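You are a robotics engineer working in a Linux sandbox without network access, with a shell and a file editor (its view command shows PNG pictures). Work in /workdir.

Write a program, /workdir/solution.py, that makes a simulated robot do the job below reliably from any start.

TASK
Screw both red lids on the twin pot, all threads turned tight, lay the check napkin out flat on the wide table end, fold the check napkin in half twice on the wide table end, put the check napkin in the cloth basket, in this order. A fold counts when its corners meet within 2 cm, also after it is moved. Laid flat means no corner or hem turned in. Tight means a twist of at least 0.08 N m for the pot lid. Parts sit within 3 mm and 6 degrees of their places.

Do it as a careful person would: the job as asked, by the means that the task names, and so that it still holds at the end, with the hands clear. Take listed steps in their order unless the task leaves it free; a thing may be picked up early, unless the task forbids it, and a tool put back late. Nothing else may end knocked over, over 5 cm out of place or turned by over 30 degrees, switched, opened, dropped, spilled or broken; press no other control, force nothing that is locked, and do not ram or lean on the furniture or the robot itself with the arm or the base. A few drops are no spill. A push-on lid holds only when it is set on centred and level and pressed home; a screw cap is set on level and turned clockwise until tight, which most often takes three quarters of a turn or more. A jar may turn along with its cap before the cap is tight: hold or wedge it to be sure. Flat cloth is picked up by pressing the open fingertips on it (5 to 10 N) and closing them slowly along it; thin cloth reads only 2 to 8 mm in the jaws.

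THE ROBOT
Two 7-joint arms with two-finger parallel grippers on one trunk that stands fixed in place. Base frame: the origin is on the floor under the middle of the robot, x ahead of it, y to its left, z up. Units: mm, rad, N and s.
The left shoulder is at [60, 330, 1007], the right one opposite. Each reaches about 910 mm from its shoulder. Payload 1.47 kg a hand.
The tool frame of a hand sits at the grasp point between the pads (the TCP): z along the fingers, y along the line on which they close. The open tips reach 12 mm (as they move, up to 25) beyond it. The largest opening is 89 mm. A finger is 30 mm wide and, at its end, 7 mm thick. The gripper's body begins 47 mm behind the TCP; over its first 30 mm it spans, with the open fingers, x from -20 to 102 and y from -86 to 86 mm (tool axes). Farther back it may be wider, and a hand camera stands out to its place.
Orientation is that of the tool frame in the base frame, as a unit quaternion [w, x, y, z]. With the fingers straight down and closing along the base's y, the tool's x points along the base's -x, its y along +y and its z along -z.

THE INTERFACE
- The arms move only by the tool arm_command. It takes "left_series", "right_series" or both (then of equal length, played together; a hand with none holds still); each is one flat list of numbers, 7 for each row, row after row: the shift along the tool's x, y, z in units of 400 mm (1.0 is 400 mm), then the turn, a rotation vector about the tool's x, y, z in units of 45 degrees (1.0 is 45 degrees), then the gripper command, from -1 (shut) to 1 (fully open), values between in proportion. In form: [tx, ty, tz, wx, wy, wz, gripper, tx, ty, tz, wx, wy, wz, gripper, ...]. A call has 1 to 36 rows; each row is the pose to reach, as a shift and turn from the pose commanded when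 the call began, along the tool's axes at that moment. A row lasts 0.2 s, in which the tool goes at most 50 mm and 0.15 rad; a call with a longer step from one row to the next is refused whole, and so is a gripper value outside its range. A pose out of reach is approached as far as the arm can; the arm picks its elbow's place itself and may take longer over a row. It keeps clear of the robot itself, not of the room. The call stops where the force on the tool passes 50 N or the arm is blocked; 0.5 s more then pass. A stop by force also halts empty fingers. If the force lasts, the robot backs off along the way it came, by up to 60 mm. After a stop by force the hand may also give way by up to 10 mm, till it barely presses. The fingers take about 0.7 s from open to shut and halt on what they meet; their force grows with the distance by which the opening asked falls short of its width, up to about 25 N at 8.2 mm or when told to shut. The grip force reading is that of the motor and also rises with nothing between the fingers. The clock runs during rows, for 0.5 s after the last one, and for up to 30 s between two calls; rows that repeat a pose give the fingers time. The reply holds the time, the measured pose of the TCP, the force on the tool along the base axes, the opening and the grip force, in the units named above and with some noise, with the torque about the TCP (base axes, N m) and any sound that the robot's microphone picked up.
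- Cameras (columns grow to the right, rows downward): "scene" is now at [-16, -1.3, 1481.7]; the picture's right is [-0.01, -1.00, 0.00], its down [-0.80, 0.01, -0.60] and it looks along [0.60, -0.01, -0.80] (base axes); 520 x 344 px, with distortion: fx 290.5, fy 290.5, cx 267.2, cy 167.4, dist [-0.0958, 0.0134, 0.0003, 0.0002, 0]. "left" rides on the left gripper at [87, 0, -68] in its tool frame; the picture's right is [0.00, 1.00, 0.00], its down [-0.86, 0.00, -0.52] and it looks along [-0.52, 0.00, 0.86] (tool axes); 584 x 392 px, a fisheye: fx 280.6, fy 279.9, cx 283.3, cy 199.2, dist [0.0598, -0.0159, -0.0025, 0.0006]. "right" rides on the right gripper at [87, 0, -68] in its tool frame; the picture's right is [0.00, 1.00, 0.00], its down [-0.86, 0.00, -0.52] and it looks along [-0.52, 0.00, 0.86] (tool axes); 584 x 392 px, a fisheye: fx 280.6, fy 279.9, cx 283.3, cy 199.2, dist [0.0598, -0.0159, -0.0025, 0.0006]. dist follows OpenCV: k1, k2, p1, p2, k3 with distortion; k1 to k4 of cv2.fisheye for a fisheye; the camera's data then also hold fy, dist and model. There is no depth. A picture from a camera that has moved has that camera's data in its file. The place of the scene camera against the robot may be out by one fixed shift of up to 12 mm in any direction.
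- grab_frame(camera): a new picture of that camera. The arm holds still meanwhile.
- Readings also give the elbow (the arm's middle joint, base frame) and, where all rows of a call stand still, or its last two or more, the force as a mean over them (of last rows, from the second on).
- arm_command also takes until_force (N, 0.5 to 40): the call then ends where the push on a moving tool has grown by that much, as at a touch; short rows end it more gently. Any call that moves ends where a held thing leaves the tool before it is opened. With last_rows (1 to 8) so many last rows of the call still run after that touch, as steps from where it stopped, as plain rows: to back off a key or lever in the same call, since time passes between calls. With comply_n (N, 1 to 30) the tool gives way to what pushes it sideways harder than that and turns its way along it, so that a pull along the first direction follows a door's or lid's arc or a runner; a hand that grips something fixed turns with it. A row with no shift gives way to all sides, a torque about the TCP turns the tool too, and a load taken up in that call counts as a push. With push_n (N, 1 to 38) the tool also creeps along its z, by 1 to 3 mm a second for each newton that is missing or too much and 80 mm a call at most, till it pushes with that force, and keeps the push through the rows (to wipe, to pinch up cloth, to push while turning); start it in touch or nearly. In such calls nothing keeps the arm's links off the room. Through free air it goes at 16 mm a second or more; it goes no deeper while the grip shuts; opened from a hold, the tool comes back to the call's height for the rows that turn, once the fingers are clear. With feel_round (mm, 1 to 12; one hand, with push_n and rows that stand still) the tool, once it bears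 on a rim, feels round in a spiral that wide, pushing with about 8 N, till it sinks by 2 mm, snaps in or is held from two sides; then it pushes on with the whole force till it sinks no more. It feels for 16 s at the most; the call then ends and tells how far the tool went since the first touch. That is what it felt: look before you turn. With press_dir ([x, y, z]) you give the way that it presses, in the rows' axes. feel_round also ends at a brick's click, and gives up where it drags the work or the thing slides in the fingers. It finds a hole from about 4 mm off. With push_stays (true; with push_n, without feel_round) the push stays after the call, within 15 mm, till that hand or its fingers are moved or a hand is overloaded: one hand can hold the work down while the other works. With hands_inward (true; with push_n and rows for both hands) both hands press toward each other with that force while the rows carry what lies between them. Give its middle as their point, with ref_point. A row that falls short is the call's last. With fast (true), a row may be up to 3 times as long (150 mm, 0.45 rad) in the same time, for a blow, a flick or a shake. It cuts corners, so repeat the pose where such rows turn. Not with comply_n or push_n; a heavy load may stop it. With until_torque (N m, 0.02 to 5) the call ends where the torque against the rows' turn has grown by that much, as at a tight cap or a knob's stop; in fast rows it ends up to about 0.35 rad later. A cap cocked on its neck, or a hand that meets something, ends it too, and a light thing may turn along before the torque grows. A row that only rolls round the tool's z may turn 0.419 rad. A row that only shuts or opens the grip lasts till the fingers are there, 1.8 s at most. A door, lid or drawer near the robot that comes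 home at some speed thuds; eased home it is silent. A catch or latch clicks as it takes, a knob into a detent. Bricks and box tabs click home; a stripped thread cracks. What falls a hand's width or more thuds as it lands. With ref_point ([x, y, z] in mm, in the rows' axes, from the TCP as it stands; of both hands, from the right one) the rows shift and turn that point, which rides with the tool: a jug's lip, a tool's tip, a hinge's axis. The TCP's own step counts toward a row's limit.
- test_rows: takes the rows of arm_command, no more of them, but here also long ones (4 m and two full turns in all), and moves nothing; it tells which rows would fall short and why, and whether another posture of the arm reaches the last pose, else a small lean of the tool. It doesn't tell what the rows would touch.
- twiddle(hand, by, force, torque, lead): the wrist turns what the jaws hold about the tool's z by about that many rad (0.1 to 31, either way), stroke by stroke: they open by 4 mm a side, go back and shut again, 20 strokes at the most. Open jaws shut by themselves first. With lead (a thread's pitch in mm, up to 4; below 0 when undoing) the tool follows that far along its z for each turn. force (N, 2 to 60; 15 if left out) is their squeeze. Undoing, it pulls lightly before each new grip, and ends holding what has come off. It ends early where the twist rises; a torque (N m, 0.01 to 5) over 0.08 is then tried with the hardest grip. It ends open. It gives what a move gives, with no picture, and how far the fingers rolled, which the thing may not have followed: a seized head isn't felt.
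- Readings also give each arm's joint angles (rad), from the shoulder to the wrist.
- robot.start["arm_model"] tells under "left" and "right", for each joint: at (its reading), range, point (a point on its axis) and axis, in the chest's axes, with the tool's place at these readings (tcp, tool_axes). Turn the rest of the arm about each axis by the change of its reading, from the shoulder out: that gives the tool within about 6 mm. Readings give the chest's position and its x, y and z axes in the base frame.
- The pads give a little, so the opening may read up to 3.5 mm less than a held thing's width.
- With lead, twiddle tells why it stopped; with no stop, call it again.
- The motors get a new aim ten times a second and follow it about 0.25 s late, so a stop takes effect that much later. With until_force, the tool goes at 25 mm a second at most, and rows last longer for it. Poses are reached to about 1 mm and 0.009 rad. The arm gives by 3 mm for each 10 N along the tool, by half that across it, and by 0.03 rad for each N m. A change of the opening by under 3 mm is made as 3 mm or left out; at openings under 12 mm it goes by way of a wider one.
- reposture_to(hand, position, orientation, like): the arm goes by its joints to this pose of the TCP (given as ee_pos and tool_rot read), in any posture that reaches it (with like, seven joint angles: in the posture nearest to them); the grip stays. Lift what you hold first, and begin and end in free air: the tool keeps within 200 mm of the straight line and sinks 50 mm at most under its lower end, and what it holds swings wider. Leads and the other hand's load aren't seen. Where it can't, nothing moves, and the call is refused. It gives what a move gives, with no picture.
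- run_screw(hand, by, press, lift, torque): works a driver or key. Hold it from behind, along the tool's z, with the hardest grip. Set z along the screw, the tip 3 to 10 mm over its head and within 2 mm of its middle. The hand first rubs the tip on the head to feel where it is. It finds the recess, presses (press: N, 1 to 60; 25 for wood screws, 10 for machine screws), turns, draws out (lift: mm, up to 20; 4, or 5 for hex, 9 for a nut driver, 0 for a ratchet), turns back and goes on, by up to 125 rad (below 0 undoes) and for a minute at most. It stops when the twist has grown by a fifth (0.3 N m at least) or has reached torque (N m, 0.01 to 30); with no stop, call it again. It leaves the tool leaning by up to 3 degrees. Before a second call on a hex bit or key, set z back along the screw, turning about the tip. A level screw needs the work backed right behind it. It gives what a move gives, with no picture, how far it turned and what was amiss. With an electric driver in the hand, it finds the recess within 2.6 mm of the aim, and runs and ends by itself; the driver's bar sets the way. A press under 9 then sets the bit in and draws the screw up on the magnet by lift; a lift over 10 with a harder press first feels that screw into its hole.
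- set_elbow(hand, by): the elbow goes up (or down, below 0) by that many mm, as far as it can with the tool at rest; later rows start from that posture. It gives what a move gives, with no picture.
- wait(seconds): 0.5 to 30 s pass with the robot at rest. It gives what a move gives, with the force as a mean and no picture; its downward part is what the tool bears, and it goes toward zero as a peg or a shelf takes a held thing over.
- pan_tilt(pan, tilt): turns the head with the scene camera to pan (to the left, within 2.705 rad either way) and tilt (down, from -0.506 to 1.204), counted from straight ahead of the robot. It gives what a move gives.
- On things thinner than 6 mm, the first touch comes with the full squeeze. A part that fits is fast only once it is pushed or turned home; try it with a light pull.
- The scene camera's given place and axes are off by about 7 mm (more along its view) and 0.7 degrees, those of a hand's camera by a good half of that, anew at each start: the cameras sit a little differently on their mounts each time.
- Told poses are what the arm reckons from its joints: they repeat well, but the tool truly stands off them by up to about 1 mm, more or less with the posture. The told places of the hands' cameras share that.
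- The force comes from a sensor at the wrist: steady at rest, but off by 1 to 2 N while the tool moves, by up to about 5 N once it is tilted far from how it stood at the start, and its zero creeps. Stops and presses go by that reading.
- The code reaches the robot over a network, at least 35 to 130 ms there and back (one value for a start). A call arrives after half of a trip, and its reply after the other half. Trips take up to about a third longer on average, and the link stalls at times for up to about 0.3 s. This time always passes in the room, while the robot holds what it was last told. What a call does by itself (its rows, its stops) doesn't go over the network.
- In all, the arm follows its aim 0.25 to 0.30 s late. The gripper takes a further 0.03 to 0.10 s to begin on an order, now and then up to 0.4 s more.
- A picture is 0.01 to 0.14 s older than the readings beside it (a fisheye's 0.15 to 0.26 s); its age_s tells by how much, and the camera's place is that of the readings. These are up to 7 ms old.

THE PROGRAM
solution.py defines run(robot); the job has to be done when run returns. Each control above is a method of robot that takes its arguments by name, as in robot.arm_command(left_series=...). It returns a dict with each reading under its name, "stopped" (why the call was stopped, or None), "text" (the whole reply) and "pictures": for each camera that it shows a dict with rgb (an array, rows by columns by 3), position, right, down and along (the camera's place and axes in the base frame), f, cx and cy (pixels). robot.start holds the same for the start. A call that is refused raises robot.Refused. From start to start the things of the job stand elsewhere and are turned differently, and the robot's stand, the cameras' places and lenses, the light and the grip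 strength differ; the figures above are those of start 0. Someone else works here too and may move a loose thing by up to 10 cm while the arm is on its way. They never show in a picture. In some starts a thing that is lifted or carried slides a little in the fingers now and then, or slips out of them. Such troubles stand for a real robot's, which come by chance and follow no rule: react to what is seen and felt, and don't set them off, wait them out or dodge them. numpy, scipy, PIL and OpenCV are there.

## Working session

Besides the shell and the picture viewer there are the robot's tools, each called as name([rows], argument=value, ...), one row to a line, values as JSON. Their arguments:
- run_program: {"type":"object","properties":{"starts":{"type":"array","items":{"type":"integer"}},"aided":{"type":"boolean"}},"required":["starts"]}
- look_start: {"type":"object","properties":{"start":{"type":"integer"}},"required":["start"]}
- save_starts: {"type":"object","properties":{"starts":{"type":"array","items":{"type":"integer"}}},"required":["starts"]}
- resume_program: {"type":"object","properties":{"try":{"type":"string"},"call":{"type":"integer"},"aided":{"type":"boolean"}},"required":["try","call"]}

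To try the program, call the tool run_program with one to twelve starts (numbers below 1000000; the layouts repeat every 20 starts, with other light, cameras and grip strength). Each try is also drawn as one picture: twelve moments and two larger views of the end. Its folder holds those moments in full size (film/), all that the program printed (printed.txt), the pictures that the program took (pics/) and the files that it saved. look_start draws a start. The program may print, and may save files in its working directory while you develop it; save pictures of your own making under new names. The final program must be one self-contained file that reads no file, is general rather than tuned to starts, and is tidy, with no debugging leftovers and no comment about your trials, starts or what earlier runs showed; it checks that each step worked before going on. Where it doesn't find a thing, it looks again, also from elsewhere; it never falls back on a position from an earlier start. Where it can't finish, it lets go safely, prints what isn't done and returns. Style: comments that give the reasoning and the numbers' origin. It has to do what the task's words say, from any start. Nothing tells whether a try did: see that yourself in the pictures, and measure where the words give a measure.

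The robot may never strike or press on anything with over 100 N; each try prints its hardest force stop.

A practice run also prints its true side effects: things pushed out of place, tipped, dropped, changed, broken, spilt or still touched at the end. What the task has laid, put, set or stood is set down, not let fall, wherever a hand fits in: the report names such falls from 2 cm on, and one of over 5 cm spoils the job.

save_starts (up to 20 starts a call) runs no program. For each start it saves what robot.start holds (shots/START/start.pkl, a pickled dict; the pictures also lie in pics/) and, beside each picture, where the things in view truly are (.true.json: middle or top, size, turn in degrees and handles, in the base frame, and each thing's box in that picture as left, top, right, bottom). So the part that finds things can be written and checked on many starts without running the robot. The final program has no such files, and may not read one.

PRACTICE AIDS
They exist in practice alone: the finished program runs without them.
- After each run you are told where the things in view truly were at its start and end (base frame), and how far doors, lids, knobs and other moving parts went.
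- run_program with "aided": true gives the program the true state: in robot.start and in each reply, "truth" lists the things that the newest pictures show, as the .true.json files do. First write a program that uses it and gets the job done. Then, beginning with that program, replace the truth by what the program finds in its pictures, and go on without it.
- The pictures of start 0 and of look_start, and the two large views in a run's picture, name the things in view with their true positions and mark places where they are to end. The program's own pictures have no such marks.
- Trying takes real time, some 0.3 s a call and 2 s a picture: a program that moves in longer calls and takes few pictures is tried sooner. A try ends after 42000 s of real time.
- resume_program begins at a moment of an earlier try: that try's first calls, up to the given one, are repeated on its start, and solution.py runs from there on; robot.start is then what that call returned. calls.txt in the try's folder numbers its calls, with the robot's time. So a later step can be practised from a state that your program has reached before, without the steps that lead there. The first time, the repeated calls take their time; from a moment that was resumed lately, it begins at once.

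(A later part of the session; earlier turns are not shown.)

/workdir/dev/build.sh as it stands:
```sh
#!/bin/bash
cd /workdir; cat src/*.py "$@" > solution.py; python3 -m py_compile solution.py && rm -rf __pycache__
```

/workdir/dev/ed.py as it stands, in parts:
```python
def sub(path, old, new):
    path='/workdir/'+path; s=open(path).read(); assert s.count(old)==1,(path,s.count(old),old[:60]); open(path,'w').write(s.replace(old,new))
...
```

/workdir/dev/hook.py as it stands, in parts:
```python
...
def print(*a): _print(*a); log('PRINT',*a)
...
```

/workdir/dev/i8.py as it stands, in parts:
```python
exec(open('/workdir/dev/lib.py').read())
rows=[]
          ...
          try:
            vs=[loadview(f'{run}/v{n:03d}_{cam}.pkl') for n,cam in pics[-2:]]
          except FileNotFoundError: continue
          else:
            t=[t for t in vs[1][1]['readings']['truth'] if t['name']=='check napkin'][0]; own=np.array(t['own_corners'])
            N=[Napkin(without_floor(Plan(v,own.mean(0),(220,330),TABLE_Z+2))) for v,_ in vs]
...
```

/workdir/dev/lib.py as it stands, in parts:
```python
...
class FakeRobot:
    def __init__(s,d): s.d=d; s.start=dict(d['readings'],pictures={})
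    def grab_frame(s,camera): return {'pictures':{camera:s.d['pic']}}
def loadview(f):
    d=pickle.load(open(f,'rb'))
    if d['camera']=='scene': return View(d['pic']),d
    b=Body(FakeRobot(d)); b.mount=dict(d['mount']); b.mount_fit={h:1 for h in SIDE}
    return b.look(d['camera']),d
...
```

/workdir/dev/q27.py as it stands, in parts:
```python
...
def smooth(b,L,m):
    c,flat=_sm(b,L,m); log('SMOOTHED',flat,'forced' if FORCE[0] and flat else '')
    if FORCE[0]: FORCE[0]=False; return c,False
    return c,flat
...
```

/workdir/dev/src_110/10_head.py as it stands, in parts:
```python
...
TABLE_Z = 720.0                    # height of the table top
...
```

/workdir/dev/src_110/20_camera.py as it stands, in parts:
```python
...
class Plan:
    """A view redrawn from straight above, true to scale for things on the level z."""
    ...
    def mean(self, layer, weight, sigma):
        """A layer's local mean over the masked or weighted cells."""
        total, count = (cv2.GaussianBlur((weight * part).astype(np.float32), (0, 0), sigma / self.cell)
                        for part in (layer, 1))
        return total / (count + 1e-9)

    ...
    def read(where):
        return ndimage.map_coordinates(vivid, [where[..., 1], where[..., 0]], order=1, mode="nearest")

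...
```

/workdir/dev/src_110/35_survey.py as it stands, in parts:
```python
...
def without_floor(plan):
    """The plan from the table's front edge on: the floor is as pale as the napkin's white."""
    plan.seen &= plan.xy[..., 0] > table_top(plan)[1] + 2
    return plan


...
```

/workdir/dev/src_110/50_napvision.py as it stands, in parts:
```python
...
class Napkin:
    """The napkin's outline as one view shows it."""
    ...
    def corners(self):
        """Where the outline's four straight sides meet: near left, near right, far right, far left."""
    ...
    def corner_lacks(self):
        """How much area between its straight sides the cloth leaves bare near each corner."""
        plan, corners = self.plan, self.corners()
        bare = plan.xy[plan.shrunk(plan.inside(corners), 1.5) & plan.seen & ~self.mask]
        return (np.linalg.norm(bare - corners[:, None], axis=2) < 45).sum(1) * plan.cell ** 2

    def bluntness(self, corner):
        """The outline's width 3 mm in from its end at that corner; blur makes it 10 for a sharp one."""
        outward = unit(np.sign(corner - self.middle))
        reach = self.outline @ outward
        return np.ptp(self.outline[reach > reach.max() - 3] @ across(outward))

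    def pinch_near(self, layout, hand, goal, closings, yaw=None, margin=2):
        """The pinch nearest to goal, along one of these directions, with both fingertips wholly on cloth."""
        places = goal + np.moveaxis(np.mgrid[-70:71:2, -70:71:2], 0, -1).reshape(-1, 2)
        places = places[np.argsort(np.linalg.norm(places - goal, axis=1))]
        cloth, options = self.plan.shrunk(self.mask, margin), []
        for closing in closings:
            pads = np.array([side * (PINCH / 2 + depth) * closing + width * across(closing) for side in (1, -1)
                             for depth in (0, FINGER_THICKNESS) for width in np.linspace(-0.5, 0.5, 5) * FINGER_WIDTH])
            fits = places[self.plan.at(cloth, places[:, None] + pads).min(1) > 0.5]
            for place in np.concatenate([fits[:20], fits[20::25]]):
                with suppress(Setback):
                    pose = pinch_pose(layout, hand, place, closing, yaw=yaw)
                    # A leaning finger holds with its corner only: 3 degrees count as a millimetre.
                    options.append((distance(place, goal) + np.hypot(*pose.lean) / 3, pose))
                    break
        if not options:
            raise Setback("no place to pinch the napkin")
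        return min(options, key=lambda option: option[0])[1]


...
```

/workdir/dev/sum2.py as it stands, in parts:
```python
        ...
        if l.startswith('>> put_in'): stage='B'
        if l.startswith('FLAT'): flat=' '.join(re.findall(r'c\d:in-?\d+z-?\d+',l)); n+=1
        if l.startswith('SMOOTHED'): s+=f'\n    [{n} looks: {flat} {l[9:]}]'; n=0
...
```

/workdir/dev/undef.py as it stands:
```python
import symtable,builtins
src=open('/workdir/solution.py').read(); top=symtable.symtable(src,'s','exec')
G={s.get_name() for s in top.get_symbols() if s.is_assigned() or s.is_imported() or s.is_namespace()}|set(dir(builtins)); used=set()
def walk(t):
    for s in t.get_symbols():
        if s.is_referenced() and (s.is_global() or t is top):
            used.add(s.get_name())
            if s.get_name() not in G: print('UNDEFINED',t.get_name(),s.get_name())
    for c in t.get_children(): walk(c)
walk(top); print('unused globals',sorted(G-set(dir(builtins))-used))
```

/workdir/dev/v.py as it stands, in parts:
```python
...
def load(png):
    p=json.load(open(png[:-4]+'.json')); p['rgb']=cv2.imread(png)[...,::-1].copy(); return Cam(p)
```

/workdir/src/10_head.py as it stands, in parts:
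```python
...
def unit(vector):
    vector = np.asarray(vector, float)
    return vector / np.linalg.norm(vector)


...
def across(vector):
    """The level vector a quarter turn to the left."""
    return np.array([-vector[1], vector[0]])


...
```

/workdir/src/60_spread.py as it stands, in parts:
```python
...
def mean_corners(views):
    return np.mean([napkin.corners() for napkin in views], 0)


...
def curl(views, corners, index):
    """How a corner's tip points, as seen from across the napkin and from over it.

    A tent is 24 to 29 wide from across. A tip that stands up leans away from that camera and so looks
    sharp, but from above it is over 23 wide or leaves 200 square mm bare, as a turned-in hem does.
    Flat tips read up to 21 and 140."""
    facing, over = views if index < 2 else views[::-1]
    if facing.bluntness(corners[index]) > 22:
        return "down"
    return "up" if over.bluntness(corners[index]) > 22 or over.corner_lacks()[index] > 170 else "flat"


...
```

View /tmp/a.png

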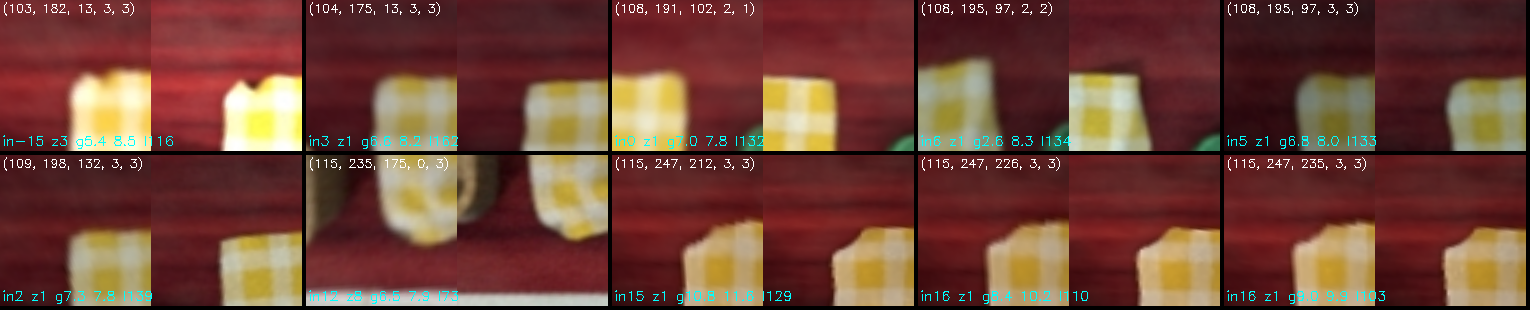

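```bash
cd /workdir && cat > /tmp/x.py <<'EOF'
import numpy as np,pickle,cv2
np.set_printoptions(suppress=True,linewidth=200,precision=1)
R=pickle.load(open('/tmp/i8.pkl','rb'))
A=np.load('/tmp/i7.npy')
def gap(p,lo=None,hi=None):
    c=np.zeros(2)
    if lo:
        a=p[(p[:,0]>lo)&(p[:,0]<hi)&(p[:,1]<p[:,0])]; b=p[(p[:,1]>lo)&(p[:,1]<hi)&(p[:,0]<p[:,1])]
        c=np.array([np.median(b[:,0]),np.median(a[:,1])])
    return np.linalg.norm(p-c,axis=1).min()
def ext(p,R=45):
    # where the two hems' outermost points near the corner meet
    q=p[np.linalg.norm(p,axis=1)<R]; return np.linalg.norm(q-q.min(0),axis=1).min()
ims=[]
for r,a in zip(R,A):
    g=[gap(p,20,40) for p in r['o']]; e=[ext(p) for p in r['o']]; e2=[ext(p,35) for p in r['o']]
    if (a[11]>7.6 or g[1]>6.8 or min(e)>7.5 or min(e2)>7) and not (a[7]>22 or a[10]>22 or a[12]>170):
        print(r['id'],r['i'],r['z'],a[[8,11]],np.array(g),np.array(e),np.array(e2))
        im=np.hstack(r['ims']).copy()
        cv2.putText(im,f"{r['id']}",(2,12),0,0.4,(255,255,255),1)
        cv2.putText(im,f"in{r['i']} z{r['z']} g{g[0]:.1f} {g[1]:.1f} l{a[12]:.0f}",(2,145),0,0.45,(0,255,255),1)
        ims.append(np.pad(im,((0,4),(0,4),(0,0))))
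print(len(ims))
while len(ims)%5: ims.append(ims[0]*0)
cv2.imwrite('/tmp/a.png',np.vstack([np.hstack(ims[i:i+5]) for i in range(0,len(ims),5)])[...,::-1])
I=np.array([r['i'] for r in R]); Z=np.array([r['z'] for r in R]); flat=(I<=4)&(Z<=3); tuck=(I>=11)&(Z<=3)
for RR in (30,35,45):
  G=np.array([[ext(p,RR) for p in r['o']] for r in R])
  for nm,g in (('f',G[:,0]),('o',G[:,1]),('mean',G.mean(1)),('min',G.min(1))):
        print(RR,nm,'flat',np.percentile(g[flat],[50,90,97,99,100]),'tuck',np.sort(g[tuck])[:8])
EOF
python3 /tmp/x.py
```

```text
(103, 182, 4, 2, 2) 0 1 [7.  6.9] [6.5 6.3] [7.6 8.2] [6.7 7.2]
(103, 182, 13, 3, 3) -15 3 [5.4 8.5] [6.4 8.5] [7.6 9.5] [7.5 9.5]
(104, 175, 13, 3, 3) 3 1 [6.6 8.2] [5.  5.5] [7.6 8.4] [7.1 7.3]
(105, 182, 4, 2, 2) 2 1 [7.  6.2] [7.5 5.6] [8.7 7.9] [8.  7.1]
(105, 182, 13, 2, 2) 2 1 [7.1 7.3] [6.3 6.2] [8. 8.] [7.2 7. ]
(106, 182, 4, 2, 2) 1 1 [7.  6.4] [6.5 5.7] [8.1 7.8] [7.2 7.1]
(107, 182, 4, 2, 2) 2 1 [7.1 6.8] [7.2 6.4] [8.7 8.8] [8.  7.2]
(107, 182, 13, 2, 2) 1 1 [6.  5.6] [6.3 6. ] [7.7 7.5] [7.1 6.5]
(108, 186, 63, 2, 2) 1 1 [8.  7.3] [9.  6.3] [10.4  7.8] [9.3 7.2]
(108, 186, 201, 0, 0) 0 1 [4.6 4.6] [6.4 5.6] [7.4 7.5] [7.4 7.5]
(108, 187, 178, 3, 3) 2 1 [4.  4.6] [3.8 3.7] [7.3 7.1] [7.2 7.1]
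(108, 191, 102, 2, 1) 0 1 [7.  7.8] [4.  4.5] [5.8 6.5] [5.4 4.8]
(108, 192, 77, 3, 3) -2 1 [4.  5.4] [4.  4.4] [7.7 7.1] [7.7 7. ]
(108, 193, 72, 0, 0) 4 1 [7.6 6.8] [8.1 7.1] [9.2 8.3] [8.3 8.2]
(108, 193, 81, 0, 0) 4 1 [8.2 7.5] [7.2 6.7] [9.4 7.9] [7.9 7.1]
(108, 195, 97, 2, 2) 6 1 [2.6 8.3] [1.  7.2] [5.7 8.8] [4.5 7.7]
(108, 195, 97, 3, 3) 5 1 [6.8 8. ] [4.7 6.1] [6.5 8. ] [6.5 7.2]
(109, 197, 124, 0, 0) 2 1 [7.5 7.6] [8.1 7.4] [9.5 8.3] [9.5 8.3]
(109, 198, 132, 3, 3) 2 1 [7.3 7.8] [5.  5.3] [7.5 8.1] [7.5 7. ]
(109, 202, 157, 0, 0) 5 1 [7.7 6.8] [9.3 7.3] [10.2  8.7] [10.2  8.7]
(109, 202, 173, 0, 0) 4 1 [8.1 6.6] [9.7 6.8] [10.2  8. ] [10.2  8. ]
(109, 202, 182, 0, 0) 2 1 [6.6 6.5] [8.3 6.6] [9.  7.5] [9.  6.9]
(109, 209, 435, 0, 0) -1 1 [4.9 3.2] [5.2 5.1] [7.7 8.1] [7.7 8.1]
(109, 209, 435, 3, 3) -1 1 [4.  5.9] [4.6 5.6] [8.2 7.5] [8.2 7.5]
(109, 209, 449, 0, 0) 0 1 [4.1 3.9] [4.7 5.2] [7.3 7.3] [7.3 7.3]
(109, 209, 458, 0, 0) 0 1 [4.2 4. ] [5.4 5.1] [8.5 7.2] [8.5 7.2]
(109, 211, 139, 0, 0) 6 1 [8.3 7.5] [7.6 6.9] [9.4 7.9] [8.5 7. ]
(109, 211, 139, 2, 2) 4 1 [7.6 7.2] [6.9 6.9] [9.3 8.5] [8.5 7.8]
(109, 211, 162, 3, 3) 0 1 [3.4 5. ] [3.7 4.2] [7.  7.2] [7.  7.1]
(115, 235, 175, 0, 3) 12 8 [6.5 7.9] [ 9.6 10.2] [10.9 11.7] [10.9 11.7]
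(115, 238, 199, 0, 0) 8 1 [9.1 7.4] [9.2 7.6] [10.6  8.4] [10.6  8.3]
(115, 238, 213, 0, 0) 5 1 [6.1 5.1] [7.4 6.4] [8.1 7.1] [8.1 7.1]
(115, 238, 222, 0, 0) 5 1 [6.7 7. ] [7.2 7.7] [8.  8.4] [8.  8.4]
(115, 241, 150, 0, 3) 7 10 [4.9 6.4] [6.7 6.8] [8.2 8.4] [8.  8.4]
(115, 247, 212, 0, 0) 4 1 [7.3 5.5] [9.5 7.4] [10.9  7.6] [10.9  7.5]
(115, 247, 212, 3, 3) 15 1 [10.8 11.6] [12.4 12. ] [15.6 13.4] [13.5 12.5]
(115, 247, 226, 0, 0) 1 1 [5.3 5.7] [7.9 6.8] [9.2 7.5] [9.2 7.5]
(115, 247, 226, 3, 3) 16 1 [ 8.4 10.2] [10.3 10.5] [13.2 11.9] [12.1 11.9]
(115, 247, 235, 0, 0) 2 1 [5.2 4.7] [7.8 5.8] [8.3 7.1] [8.3 7.1]
(115, 247, 235, 3, 3) 16 1 [9.  9.9] [11.1  9.8] [13.5 11.4] [12.2 11.2]
40
30 f flat [ 5.6  7.3  8.5  9.4 10.9] tuck [10.  10.2 10.7 11.1 11.2 11.3 11.4 11.6]
30 o flat [4.7 6.5 7.3 8.2 9.8] tuck [10.1 10.8 11.2 11.2 11.4 11.9 11.9 12.2]
30 mean flat [ 5.1  6.8  7.8  8.4 10.3] tuck [10.1 10.8 11.1 11.2 11.3 11.5 11.7 11.9]
30 min flat [4.6 6.4 7.3 7.7 9.8] tuck [10.  10.2 10.7 11.1 11.2 11.2 11.2 11.4]
35 f flat [ 5.8  7.5  8.9  9.7 10.9] tuck [10.  10.7 11.2 11.2 11.4 11.6 11.8 12.1]
35 o flat [4.8 6.6 7.4 8.2 9.8] tuck [10.2 11.2 11.4 11.4 11.6 11.9 11.9 12.2]
35 mean flat [ 5.3  7.   7.9  8.9 10.3] tuck [10.1 11.2 11.4 11.5 11.7 11.9 12.  12. ]
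35 min flat [4.8 6.6 7.4 8.1 9.8] tuck [10.  10.7 11.2 11.2 11.2 11.4 11.4 11.6]
45 f flat [ 6.   7.9  9.  10.1 10.9] tuck [10.  10.7 11.6 11.6 11.6 11.8 12.7 12.7]
45 o flat [5.  7.1 8.  8.6 9.9] tuck [11.4 11.4 11.7 11.9 11.9 12.2 12.3 12.3]
45 mean flat [ 5.5  7.2  8.3  9.  10.3] tuck [10.9 11.8 11.9 12.  12.  12.1 12.5 12.5]
45 min flat [4.9 6.9 7.7 8.4 9.9] tuck [10.  10.7 11.4 11.4 11.6 11.6 11.6 11.8]
```

View /tmp/a.png

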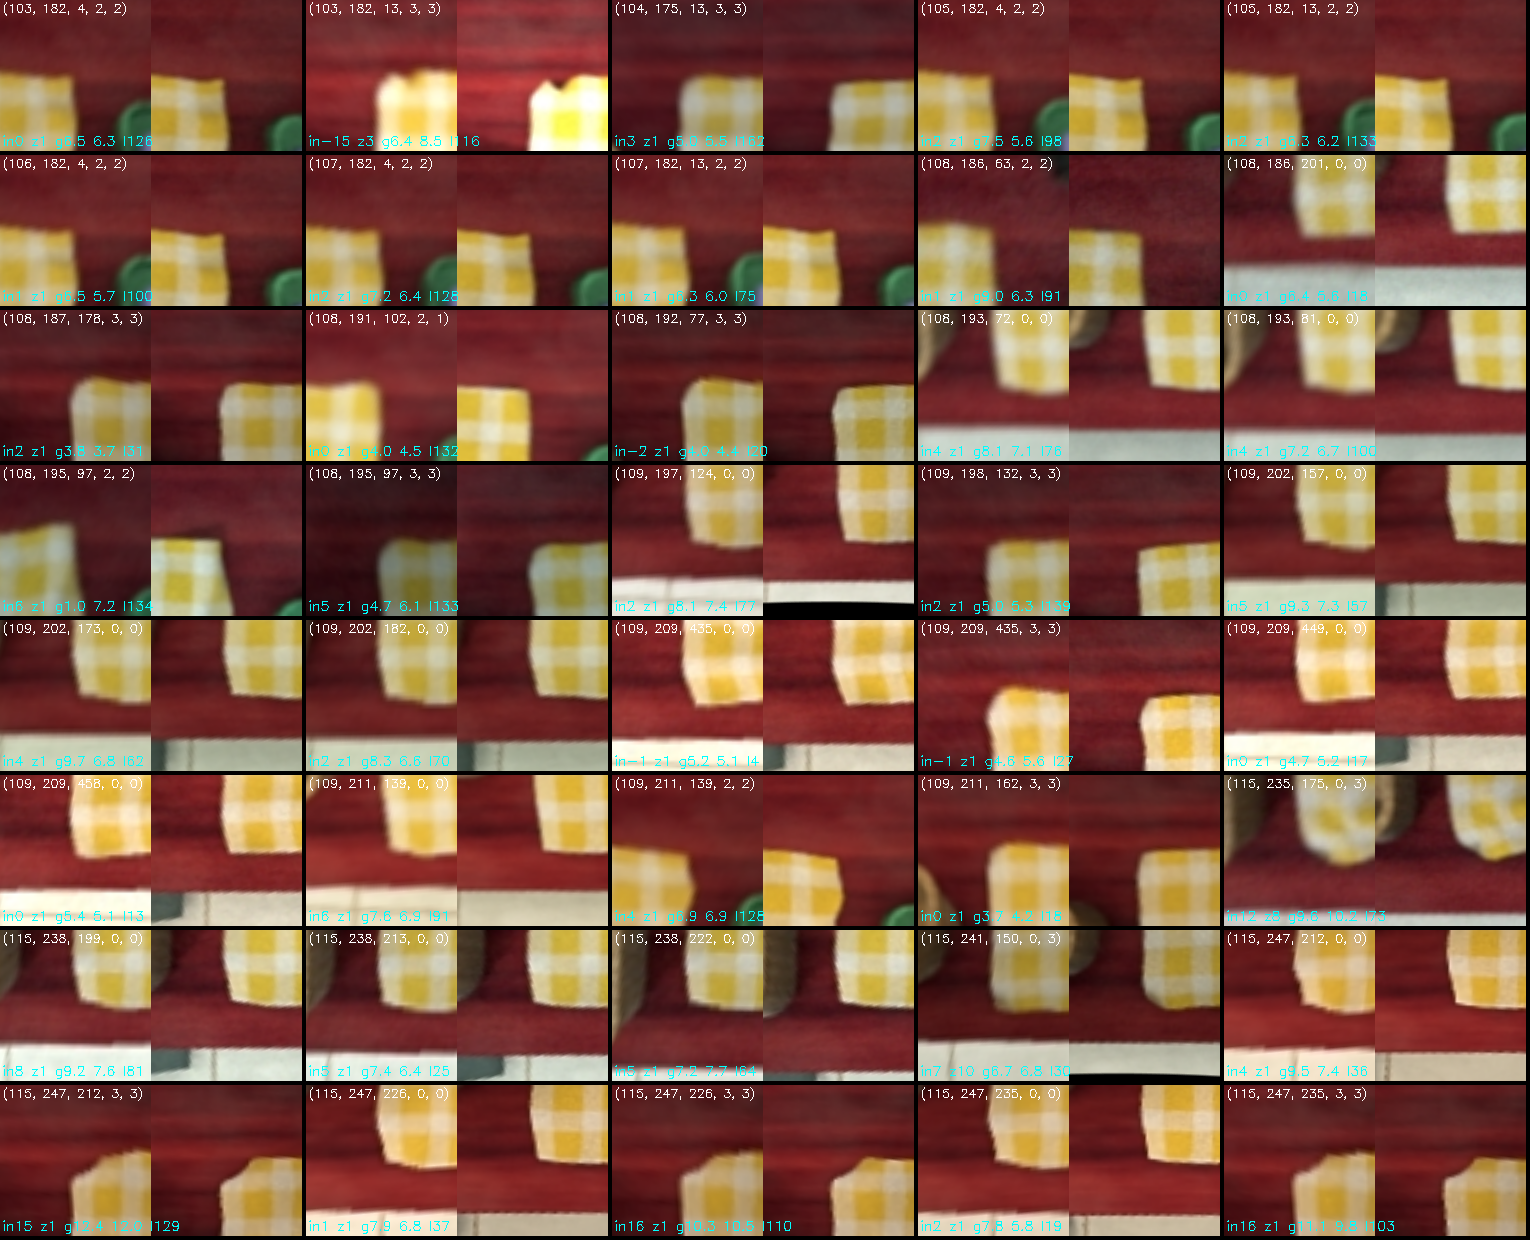

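```bash
cd /workdir && cat > /tmp/x.py <<'EOF'
import numpy as np,pickle,cv2
np.set_printoptions(suppress=True,linewidth=200,precision=1)
R=pickle.load(open('/tmp/i8.pkl','rb'))
A=np.load('/tmp/i7.npy')
def ext(p,R=45):
    q=p[np.linalg.norm(p,axis=1)<R]; return np.linalg.norm(q-q.min(0),axis=1).min()
ims=[]
for r,a in zip(R,A):
    e=[ext(p) for p in r['o']]
    d=[a[7]>22,a[10]>22,a[12]>170,e[1]>9.4]
    if (any(d) and not (d[0] or d[3])) or (d[3] and not any(d[:3])) or (not any(d) and r['i']>=6):
        print(r['id'],r['i'],r['z'],np.array(d).astype(int),a[[7,10,12]],np.array(e))
        im=np.hstack(r['ims']).copy()
        cv2.putText(im,f"{r['id']}",(2,12),0,0.4,(255,255,255),1)
        cv2.putText(im,f"in{r['i']} z{r['z']} {np.array(d).astype(int)} c{e[1]:.1f} l{a[12]:.0f}",(2,145),0,0.45,(0,255,255),1)
        ims.append(np.pad(im,((0,4),(0,4),(0,0))))
print(len(ims))
while len(ims)%6: ims.append(ims[0]*0)
cv2.imwrite('/tmp/a.png',np.vstack([np.hstack(ims[i:i+6]) for i in range(0,len(ims),6)])[...,::-1])
EOF
python3 /tmp/x.py
```

```text
(102, 177, 13, 2, 2) -1 1 [0 0 1 0] [ 11.3   8.5 184. ] [6.1 5.2]
(103, 182, 13, 3, 3) -15 3 [0 0 0 1] [ 17.  17. 116.] [7.6 9.5]
(105, 182, 4, 0, 0) 6 1 [0 0 0 0] [14.1 11.3 11. ] [7.2 4.8]
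(106, 182, 4, 0, 0) 6 1 [0 0 0 0] [14.1 12.7 10. ] [6.6 4.6]
(106, 182, 13, 0, 0) 7 1 [0 0 0 0] [14.1 11.3 16. ] [7.  4.5]
(107, 182, 4, 0, 0) 6 1 [0 0 0 0] [14.1 12.  11. ] [7.2 4.7]
(107, 182, 13, 0, 0) 6 1 [0 0 0 0] [14.1 12.7 32. ] [6.9 5.4]
(108, 186, 192, 1, 1) 8 13 [0 0 1 0] [ 12.7  12.7 256. ] [6.1 8.1]
(108, 186, 201, 1, 1) 6 13 [0 0 1 0] [ 12.7  11.3 205. ] [6.2 6.4]
(108, 187, 79, 1, 1) 7 16 [0 0 1 0] [  9.9  12.7 308. ] [2.2 6.1]
(108, 187, 106, 1, 1) 8 15 [0 0 1 0] [ 11.3   9.9 398. ] [3.2 5.6]
(108, 187, 168, 1, 1) 8 17 [0 0 1 0] [ 10.6  11.3 248. ] [5.2 8.7]
(108, 190, 95, 2, 0) 1 1 [0 0 1 0] [ 12.7  12.7 229. ] [7.2 7.8]
(108, 195, 97, 2, 2) 6 1 [0 0 0 0] [ 13.4  14.1 134. ] [5.7 8.8]
(109, 196, 230, 2, 2) 6 1 [0 0 1 0] [ 12.7  12.7 276. ] [8.1 6.7]
(109, 199, 418, 0, 1) 9 1 [0 0 0 0] [12.7 12.7 18. ] [6.  5.4]
(109, 199, 418, 2, 3) 9 1 [0 0 1 0] [  9.9  11.3 174. ] [5.7 9.1]
(109, 199, 432, 0, 1) 7 1 [0 0 0 0] [12.7 11.3 27. ] [6.2 4.9]
(109, 202, 264, 2, 2) 0 2 [0 0 1 0] [  9.9   9.9 185. ] [4.7 4.2]
(109, 207, 215, 3, 0) 1 2 [0 0 1 0] [  9.9  11.3 171. ] [8.2 7.7]
(109, 209, 116, 2, 2) -1 1 [0 0 1 0] [ 11.3   8.5 210. ] [5.4 4.7]
(109, 209, 131, 2, 2) -1 1 [0 0 1 0] [  9.9   9.9 178. ] [3.8 3.8]
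(109, 211, 139, 0, 0) 6 1 [0 0 0 0] [12.7 12.7 91. ] [9.4 7.9]
(109, 211, 153, 0, 0) 6 1 [0 0 0 0] [14.1 12.7 87. ] [8.7 7.2]
(109, 211, 162, 0, 0) 6 1 [0 0 0 0] [11.3 11.3 75. ] [7.5 6. ]
(109, 213, 171, 3, 3) 3 1 [0 1 0 0] [ 21.2  22.6 145. ] [8.9 9. ]
(114, 227, 76, 0, 3) 6 9 [0 0 0 0] [12.7 15.6 66. ] [4.  7.6]
(115, 232, 145, 3, 3) 2 1 [0 0 1 0] [ 12.7  15.6 173. ] [5.5 7.4]
(115, 235, 175, 0, 3) 12 8 [0 0 0 1] [17. 17. 73.] [10.9 11.7]
(115, 238, 199, 0, 0) 8 1 [0 0 0 0] [14.1  9.9 81. ] [10.6  8.4]
(115, 241, 150, 0, 3) 7 10 [0 0 0 0] [19.8 21.2 30. ] [8.2 8.4]
(115, 243, 114, 0, 0) 6 8 [0 0 0 0] [11.3 11.3 31. ] [4.7 6.1]
(115, 243, 114, 2, 2) 0 1 [0 0 1 0] [ 12.7   9.9 172. ] [7.3 7.1]
(115, 247, 212, 3, 3) 15 1 [0 0 0 1] [ 17.   15.6 129. ] [15.6 13.4]
(115, 247, 226, 3, 3) 16 1 [0 0 0 1] [ 11.3  14.1 110. ] [13.2 11.9]
(115, 247, 235, 3, 3) 16 1 [0 0 0 1] [ 12.7  11.3 103. ] [13.5 11.4]
36
```

View /tmp/a.png

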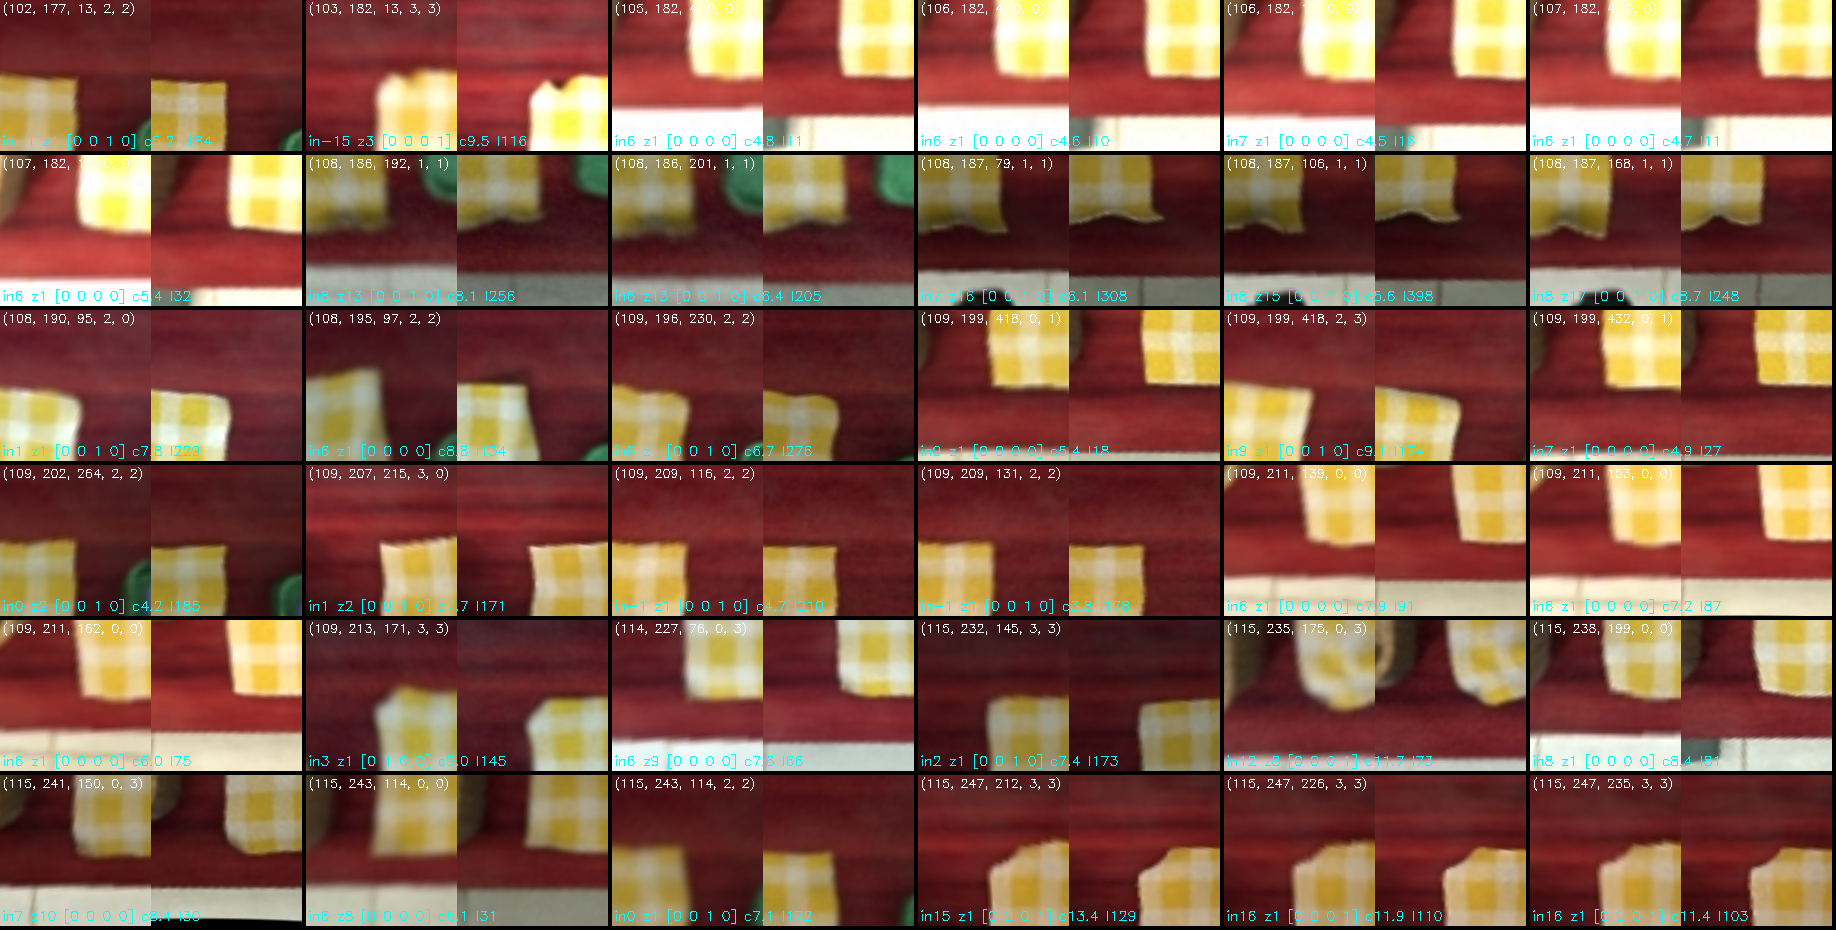

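```bash
cd /workdir && python3 - <<'EOF'
exec(open('/workdir/dev/ed.py').read())
sub('src/50_napvision.py','''    def pinch_near(self''','''    def cut_off(self, index):
        """How far the outline stays from the square corner that would just enclose it there."""
        corner, *neighbours = np.roll(self.corners(), -index, 0)[[0, 1, 3]]
        near = self.outline[np.linalg.norm(self.outline - corner, axis=1) < 45]
        along_hems = near @ np.transpose([unit(neighbour - corner) for neighbour in neighbours])
        return np.linalg.norm(along_hems - along_hems.min(0), axis=1).min()

    def pinch_near(self''')
sub('src/60_spread.py','''    A tent is 24 to 29 wide from across. A tip that stands up leans away from that camera and so looks
    sharp, but from above it is over 23 wide or leaves 200 square mm bare, as a turned-in hem does.
    Flat tips read up to 21 and 140."""''','''    From across, a tent is 24 to 29 wide and a flat tip up to 21. A tip that stands up leans away from
    that camera and looks sharp. From above, it cuts over 10 off the corner, as one that lies under does,
    where blur cuts up to 8; or it leaves 200 square mm bare, as a turned-in hem does."""''')
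sub('src/60_spread.py','''"up" if over.bluntness(corners[index]) > 22 or over.corner_lacks()[index] > 170 else "flat"''','''"up" if over.cut_off(index) > 9.2 or over.corner_lacks()[index] > 190 else "flat"''')
EOF
cat > /tmp/y.py <<'EOF'
exec(open('/workdir/dev/lib.py').read())
for f in sorted(glob.glob('/workdir/runs/115*/log.txt')):
    run=f[:-8]; L=open(f).read().split('\n'); pics=[]
    for l in L:
        if ' pic ' in l: pics.append((int(l.split()[0][1:]),l.split()[2]))
        if l.startswith('FLAT') and ' c3:' in l:
            vs=[loadview(f'{run}/v{n:03d}_{cam}.pkl') for n,cam in pics[-2:]]
            t=[t for t in vs[1][1]['readings']['truth'] if t['name']=='check napkin'][0]; own=np.array(t['own_corners'])
            N=[Napkin(without_floor(Plan(v,own.mean(0),(220,330),TABLE_Z+2))) for v,_ in vs]; c=mean_corners(N)
            print(run[-3:],[curl(N,c,k)[0] for k in range(4)],np.array([N[1-k//2].cut_off(k) for k in range(4)]),re.findall(r'c\d:in-?\d+z-?\d+',l))
        if l.startswith('SMOOTHED'): print('   ',l)
EOF
python3 /tmp/y.py
```

```text
232 ['f', 'f', 'f', 'd'] [ 2.8  4.5  4.6 10. ] ['c0:in-1z1', 'c1:in2z5', 'c2:in-7z1', 'c3:in8z1']
232 ['f', 'f', 'f', 'f'] [2.2 4.4 3.9 7.2] ['c0:in-1z1', 'c1:in-1z4', 'c2:in-5z1', 'c3:in2z1']
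232 ['f', 'f', 'f', 'f'] [3.  3.5 3.6 5.7] ['c0:in-2z1', 'c1:in1z5', 'c2:in-8z1', 'c3:in1z1']
    SMOOTHED True forced
232 ['f', 'f', 'f', 'f'] [5.9 4.3 4.3 4.9] ['c3:in3z8', 'c2:in1z1', 'c1:in2z1', 'c0:in1z1']
232 ['f', 'f', 'f', 'f'] [5.6 5.1 4.2 4.3] ['c3:in1z7', 'c2:in-0z1', 'c1:in1z1', 'c0:in1z1']
    SMOOTHED True 
233 ['f', 'f', 'f', 'd'] [ 6.1  4.4  4.4 12.7] ['c0:in3z1', 'c1:in-2z6', 'c2:in-2z1', 'c3:in10z1']
233 ['f', 'f', 'f', 'f'] [5.3 4.5 3.8 7.8] ['c0:in2z1', 'c1:in-1z6', 'c2:in-2z1', 'c3:in3z1']
233 ['f', 'f', 'f', 'f'] [5.9 3.  4.3 6.2] ['c0:in0z1', 'c1:in-2z7', 'c2:in-2z1', 'c3:in3z1']
233 ['f', 'f', 'f', 'f'] [5.7 2.  3.4 7.2] ['c0:in-1z1', 'c1:in-0z7', 'c2:in-3z1', 'c3:in1z1']
    SMOOTHED True forced
233 ['f', 'f', 'f', 'f'] [6.3 5.8 7.8 4.9] ['c3:in4z7', 'c2:in1z1', 'c1:in5z5', 'c0:in1z1']
233 ['f', 'f', 'f', 'f'] [5.6 5.1 7.  4.2] ['c3:in2z6', 'c2:in-0z1', 'c1:in2z1', 'c0:in1z1']
    SMOOTHED True 
233 ['f', 'f', 'f', 'f'] [3.  5.  2.6 6.4] ['c0:in-2z5', 'c1:in2z5', 'c2:in-2z1', 'c3:in-3z1']
233 ['f', 'f', 'f', 'f'] [4.5 3.4 3.5 5.8] ['c0:in-1z3', 'c1:in-1z5', 'c2:in-2z1', 'c3:in0z1']
    SMOOTHED True 
234 ['f', 'f', 'f', 'd'] [ 4.2  4.1  4.6 10.9] ['c0:in0z1', 'c1:in1z8', 'c2:in-1z4', 'c3:in6z1']
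234 ['f', 'f', 'f', 'f'] [4.8 4.4 4.1 5.9] ['c0:in-4z1', 'c1:in1z6', 'c2:in-0z4', 'c3:in0z1']
234 ['f', 'f', 'f', 'f'] [5.4 3.1 4.3 6.4] ['c0:in-1z1', 'c1:in0z6', 'c2:in-1z4', 'c3:in1z1']
    SMOOTHED True forced
234 ['f', 'f', 'f', 'f'] [7.1 6.5 4.2 5.6] ['c3:in1z8', 'c2:in1z1', 'c1:in2z1', 'c0:in3z1']
234 ['f', 'f', 'f', 'f'] [6.2 4.3 3.6 3.7] ['c3:in1z7', 'c2:in-1z1', 'c1:in0z1', 'c0:in1z1']
    SMOOTHED True 
235 ['d', 'f', 'f', 'f'] [12.5  5.7  3.3  2.7] ['c3:in11z10', 'c2:in1z1', 'c1:in0z1', 'c0:in-2z6']
235 ['u', 'f', 'f', 'f'] [12.7  4.1  2.9  2.2] ['c3:in12z8', 'c2:in0z1', 'c1:in-1z1', 'c0:in-0z5']
    SMOOTHED True 
235 ['f', 'f', 'f', 'f'] [4.9 4.4 4.8 7.4] ['c0:in1z1', 'c1:in1z1', 'c2:in1z1', 'c3:in3z12']
235 ['f', 'f', 'f', 'f'] [5.2 5.1 5.4 6.5] ['c0:in1z1', 'c1:in1z1', 'c2:in1z1', 'c3:in1z4']
    SMOOTHED True 
236 ['f', 'f', 'f', 'd'] [4.5 6.  2.7 9.9] ['c0:in0z1', 'c1:in3z6', 'c2:in-4z7', 'c3:in5z1']
236 ['f', 'f', 'f', 'f'] [3.7 4.4 2.3 6. ] ['c0:in-0z1', 'c1:in1z5', 'c2:in-2z4', 'c3:in1z1']
236 ['f', 'f', 'f', 'f'] [4.6 4.3 3.4 5.8] ['c0:in-2z1', 'c1:in2z6', 'c2:in-2z4', 'c3:in1z1']
    SMOOTHED True 
237 ['f', 'f', 'f', 'd'] [ 6.4  2.9  2.9 12.4] ['c0:in0z1', 'c1:in1z12', 'c2:in-1z1', 'c3:in17z1']
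237 ['f', 'f', 'f', 'd'] [ 5.2  2.6  2.9 13.4] ['c0:in-1z1', 'c1:in-1z9', 'c2:in-3z1', 'c3:in14z1']
237 ['f', 'f', 'f', 'd'] [ 6.   3.1  2.7 14.1] ['c0:in-1z1', 'c1:in-1z9', 'c2:in-3z1', 'c3:in15z1']
    SMOOTHED False 
237 ['u', 'f', 'f', 'f'] [10.3  4.4  4.2  5. ] ['c3:in8z9', 'c2:in2z3', 'c1:in3z2', 'c0:in2z1']
237 ['f', 'f', 'f', 'f'] [4.4 3.6 3.7 5.9] ['c3:in0z7', 'c2:in1z4', 'c1:in2z1', 'c0:in1z1']
    SMOOTHED True 
238 ['f', 'f', 'f', 'd'] [ 7.5  5.6  4.4 14.1] ['c0:in8z1', 'c1:in5z7', 'c2:in2z1', 'c3:in15z1']
238 ['f', 'f', 'f', 'd'] [ 7.1  4.3  3.1 13.8] ['c0:in5z1', 'c1:in1z6', 'c2:in0z1', 'c3:in18z1']
238 ['f', 'f', 'f', 'd'] [ 8.5  3.5  3.7 14.9] ['c0:in5z1', 'c1:in2z6', 'c2:in1z1', 'c3:in18z1']
    SMOOTHED False 
238 ['u', 'f', 'f', 'f'] [10.6  5.   4.7  5.4] ['c3:in13z9', 'c2:in2z1', 'c1:in3z1', 'c0:in4z1']
238 ['f', 'f', 'f', 'f'] [5.9 4.3 4.4 5.7] ['c3:in2z7', 'c2:in1z1', 'c1:in2z1', 'c0:in3z1']
    SMOOTHED True 
239 ['f', 'f', 'f', 'd'] [ 5.5  3.8  4.  11.1] ['c0:in1z1', 'c1:in-1z7', 'c2:in0z1', 'c3:in6z1']
239 ['f', 'f', 'f', 'f'] [4.  3.1 3.4 6.2] ['c0:in1z1', 'c1:in-1z6', 'c2:in-1z1', 'c3:in-0z1']
239 ['f', 'f', 'f', 'f'] [5.1 2.9 3.8 5.6] ['c0:in1z1', 'c1:in0z6', 'c2:in-2z1', 'c3:in0z1']
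    SMOOTHED True 
239 ['f', 'f', 'f', 'f'] [6.2 4.7 4.  5.2] ['c0:in2z1', 'c1:in-0z5', 'c2:in-2z1', 'c3:in-1z2']
239 ['f', 'f', 'f', 'f'] [6.  4.3 4.9 5.2] ['c0:in2z1', 'c1:in-0z5', 'c2:in-3z1', 'c3:in0z1']
239 ['f', 'f', 'f', 'f'] [5.3 3.6 5.3 3.9] ['c0:in3z1', 'c1:in-0z5', 'c2:in-3z1', 'c3:in0z1']
    SMOOTHED True 
240 ['f', 'f', 'f', 'd'] [2.7 3.2 4.  9.9] ['c0:in-0z1', 'c1:in0z8', 'c2:in-1z1', 'c3:in5z1']
240 ['f', 'f', 'f', 'f'] [3.  3.3 2.9 5.9] ['c0:in-3z1', 'c1:in-0z6', 'c2:in-2z1', 'c3:in-0z1']
240 ['f', 'f', 'f', 'f'] [3.  3.6 3.9 5.3] ['c0:in-1z1', 'c1:in-0z6', 'c2:in-3z1', 'c3:in1z1']
    SMOOTHED True 
241 ['f', 'f', 'f', 'f'] [7.9 5.7 2.9 4.8] ['c3:in7z10', 'c2:in-2z1', 'c1:in0z1', 'c0:in-2z1']
241 ['f', 'f', 'f', 'f'] [4.2 4.3 3.6 4.3] ['c3:in0z7', 'c2:in-1z1', 'c1:in-1z1', 'c0:in-4z1']
241 ['f', 'f', 'f', 'f'] [3.6 3.6 3.6 4.5] ['c3:in0z7', 'c2:in-1z1', 'c1:in-1z1', 'c0:in-5z1']
    SMOOTHED True 
243 ['f', 'f', 'f', 'd'] [ 5.1  5.4  4.7 12.2] ['c0:in6z8', 'c1:in0z6', 'c2:in-0z1', 'c3:in9z1']
243 ['f', 'f', 'f', 'f'] [4.  4.6 4.7 7. ] ['c0:in2z3', 'c1:in-1z6', 'c2:in-0z1', 'c3:in2z1']
243 ['f', 'f', 'f', 'f'] [4.7 4.2 6.  6.3] ['c0:in1z3', 'c1:in0z7', 'c2:in-2z1', 'c3:in2z1']
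243 ['f', 'f', 'f', 'f'] [4.3 4.2 4.3 6.3] ['c0:in1z3', 'c1:in1z6', 'c2:in-1z3', 'c3:in1z1']
    SMOOTHED True forced
243 ['f', 'f', 'f', 'f'] [5.6 5.2 5.6 5.6] ['c3:in5z8', 'c2:in0z3', 'c1:in1z1', 'c0:in2z1']
243 ['f', 'f', 'f', 'f'] [5.6 3.8 4.9 4.3] ['c3:in3z7', 'c2:in-1z3', 'c1:in1z1', 'c0:in2z1']
    SMOOTHED True 
247 ['f', 'f', 'f', 'u'] [ 6.7  4.4  3.  14. ] ['c0:in4z1', 'c1:in2z1', 'c2:in1z1', 'c3:in15z1']
247 ['f', 'f', 'f', 'u'] [ 7.   3.6  2.7 12. ] ['c0:in1z1', 'c1:in0z1', 'c2:in-0z1', 'c3:in16z1']
247 ['f', 'f', 'f', 'u'] [ 7.1  3.5  2.7 11.1] ['c0:in2z1', 'c1:in1z1', 'c2:in-0z1', 'c3:in16z1']
    SMOOTHED True 
```

```bash
cd /workdir && dev/build.sh && python3 dev/undef.py; python3 -m py_compile solution.py && wc -l solution.py && awk '{ if (length($0)>130) print FILENAME": "FNR": "length($0) }' solution.py; grep -nE "DEV|log\(|truth|open\(|pickle|start [0-9]|trial|earlier run" solution.py; cp solution.py dev/final_116.py; cp -r src dev/src_116; ls runs | grep -E "start(24[0-9]|25[0-9]|26[0-9])$"
```

```text
unused globals ['run']
1823 solution.py
solution.py: 996: 137
solution.py: 1653: 132
solution.py: 1658: 131
146:        logs = np.log(cv2.GaussianBlur(self.rgb, (0, 0), 0.8) + 4)
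249:    logs = np.log(view.sample(pads)[0].mean((0, 1)) + 15)
732:    redness = np.clip(np.log(rgb[..., 0] / rgb[..., 1]), 0.3, 1.1).mean(0)
1339:def hangs_open(body):
1364:            if LONG - 90 < span < LONG + 10 and hangs_open(body):
115_start240
115_start241
115_start243
115_start247
```

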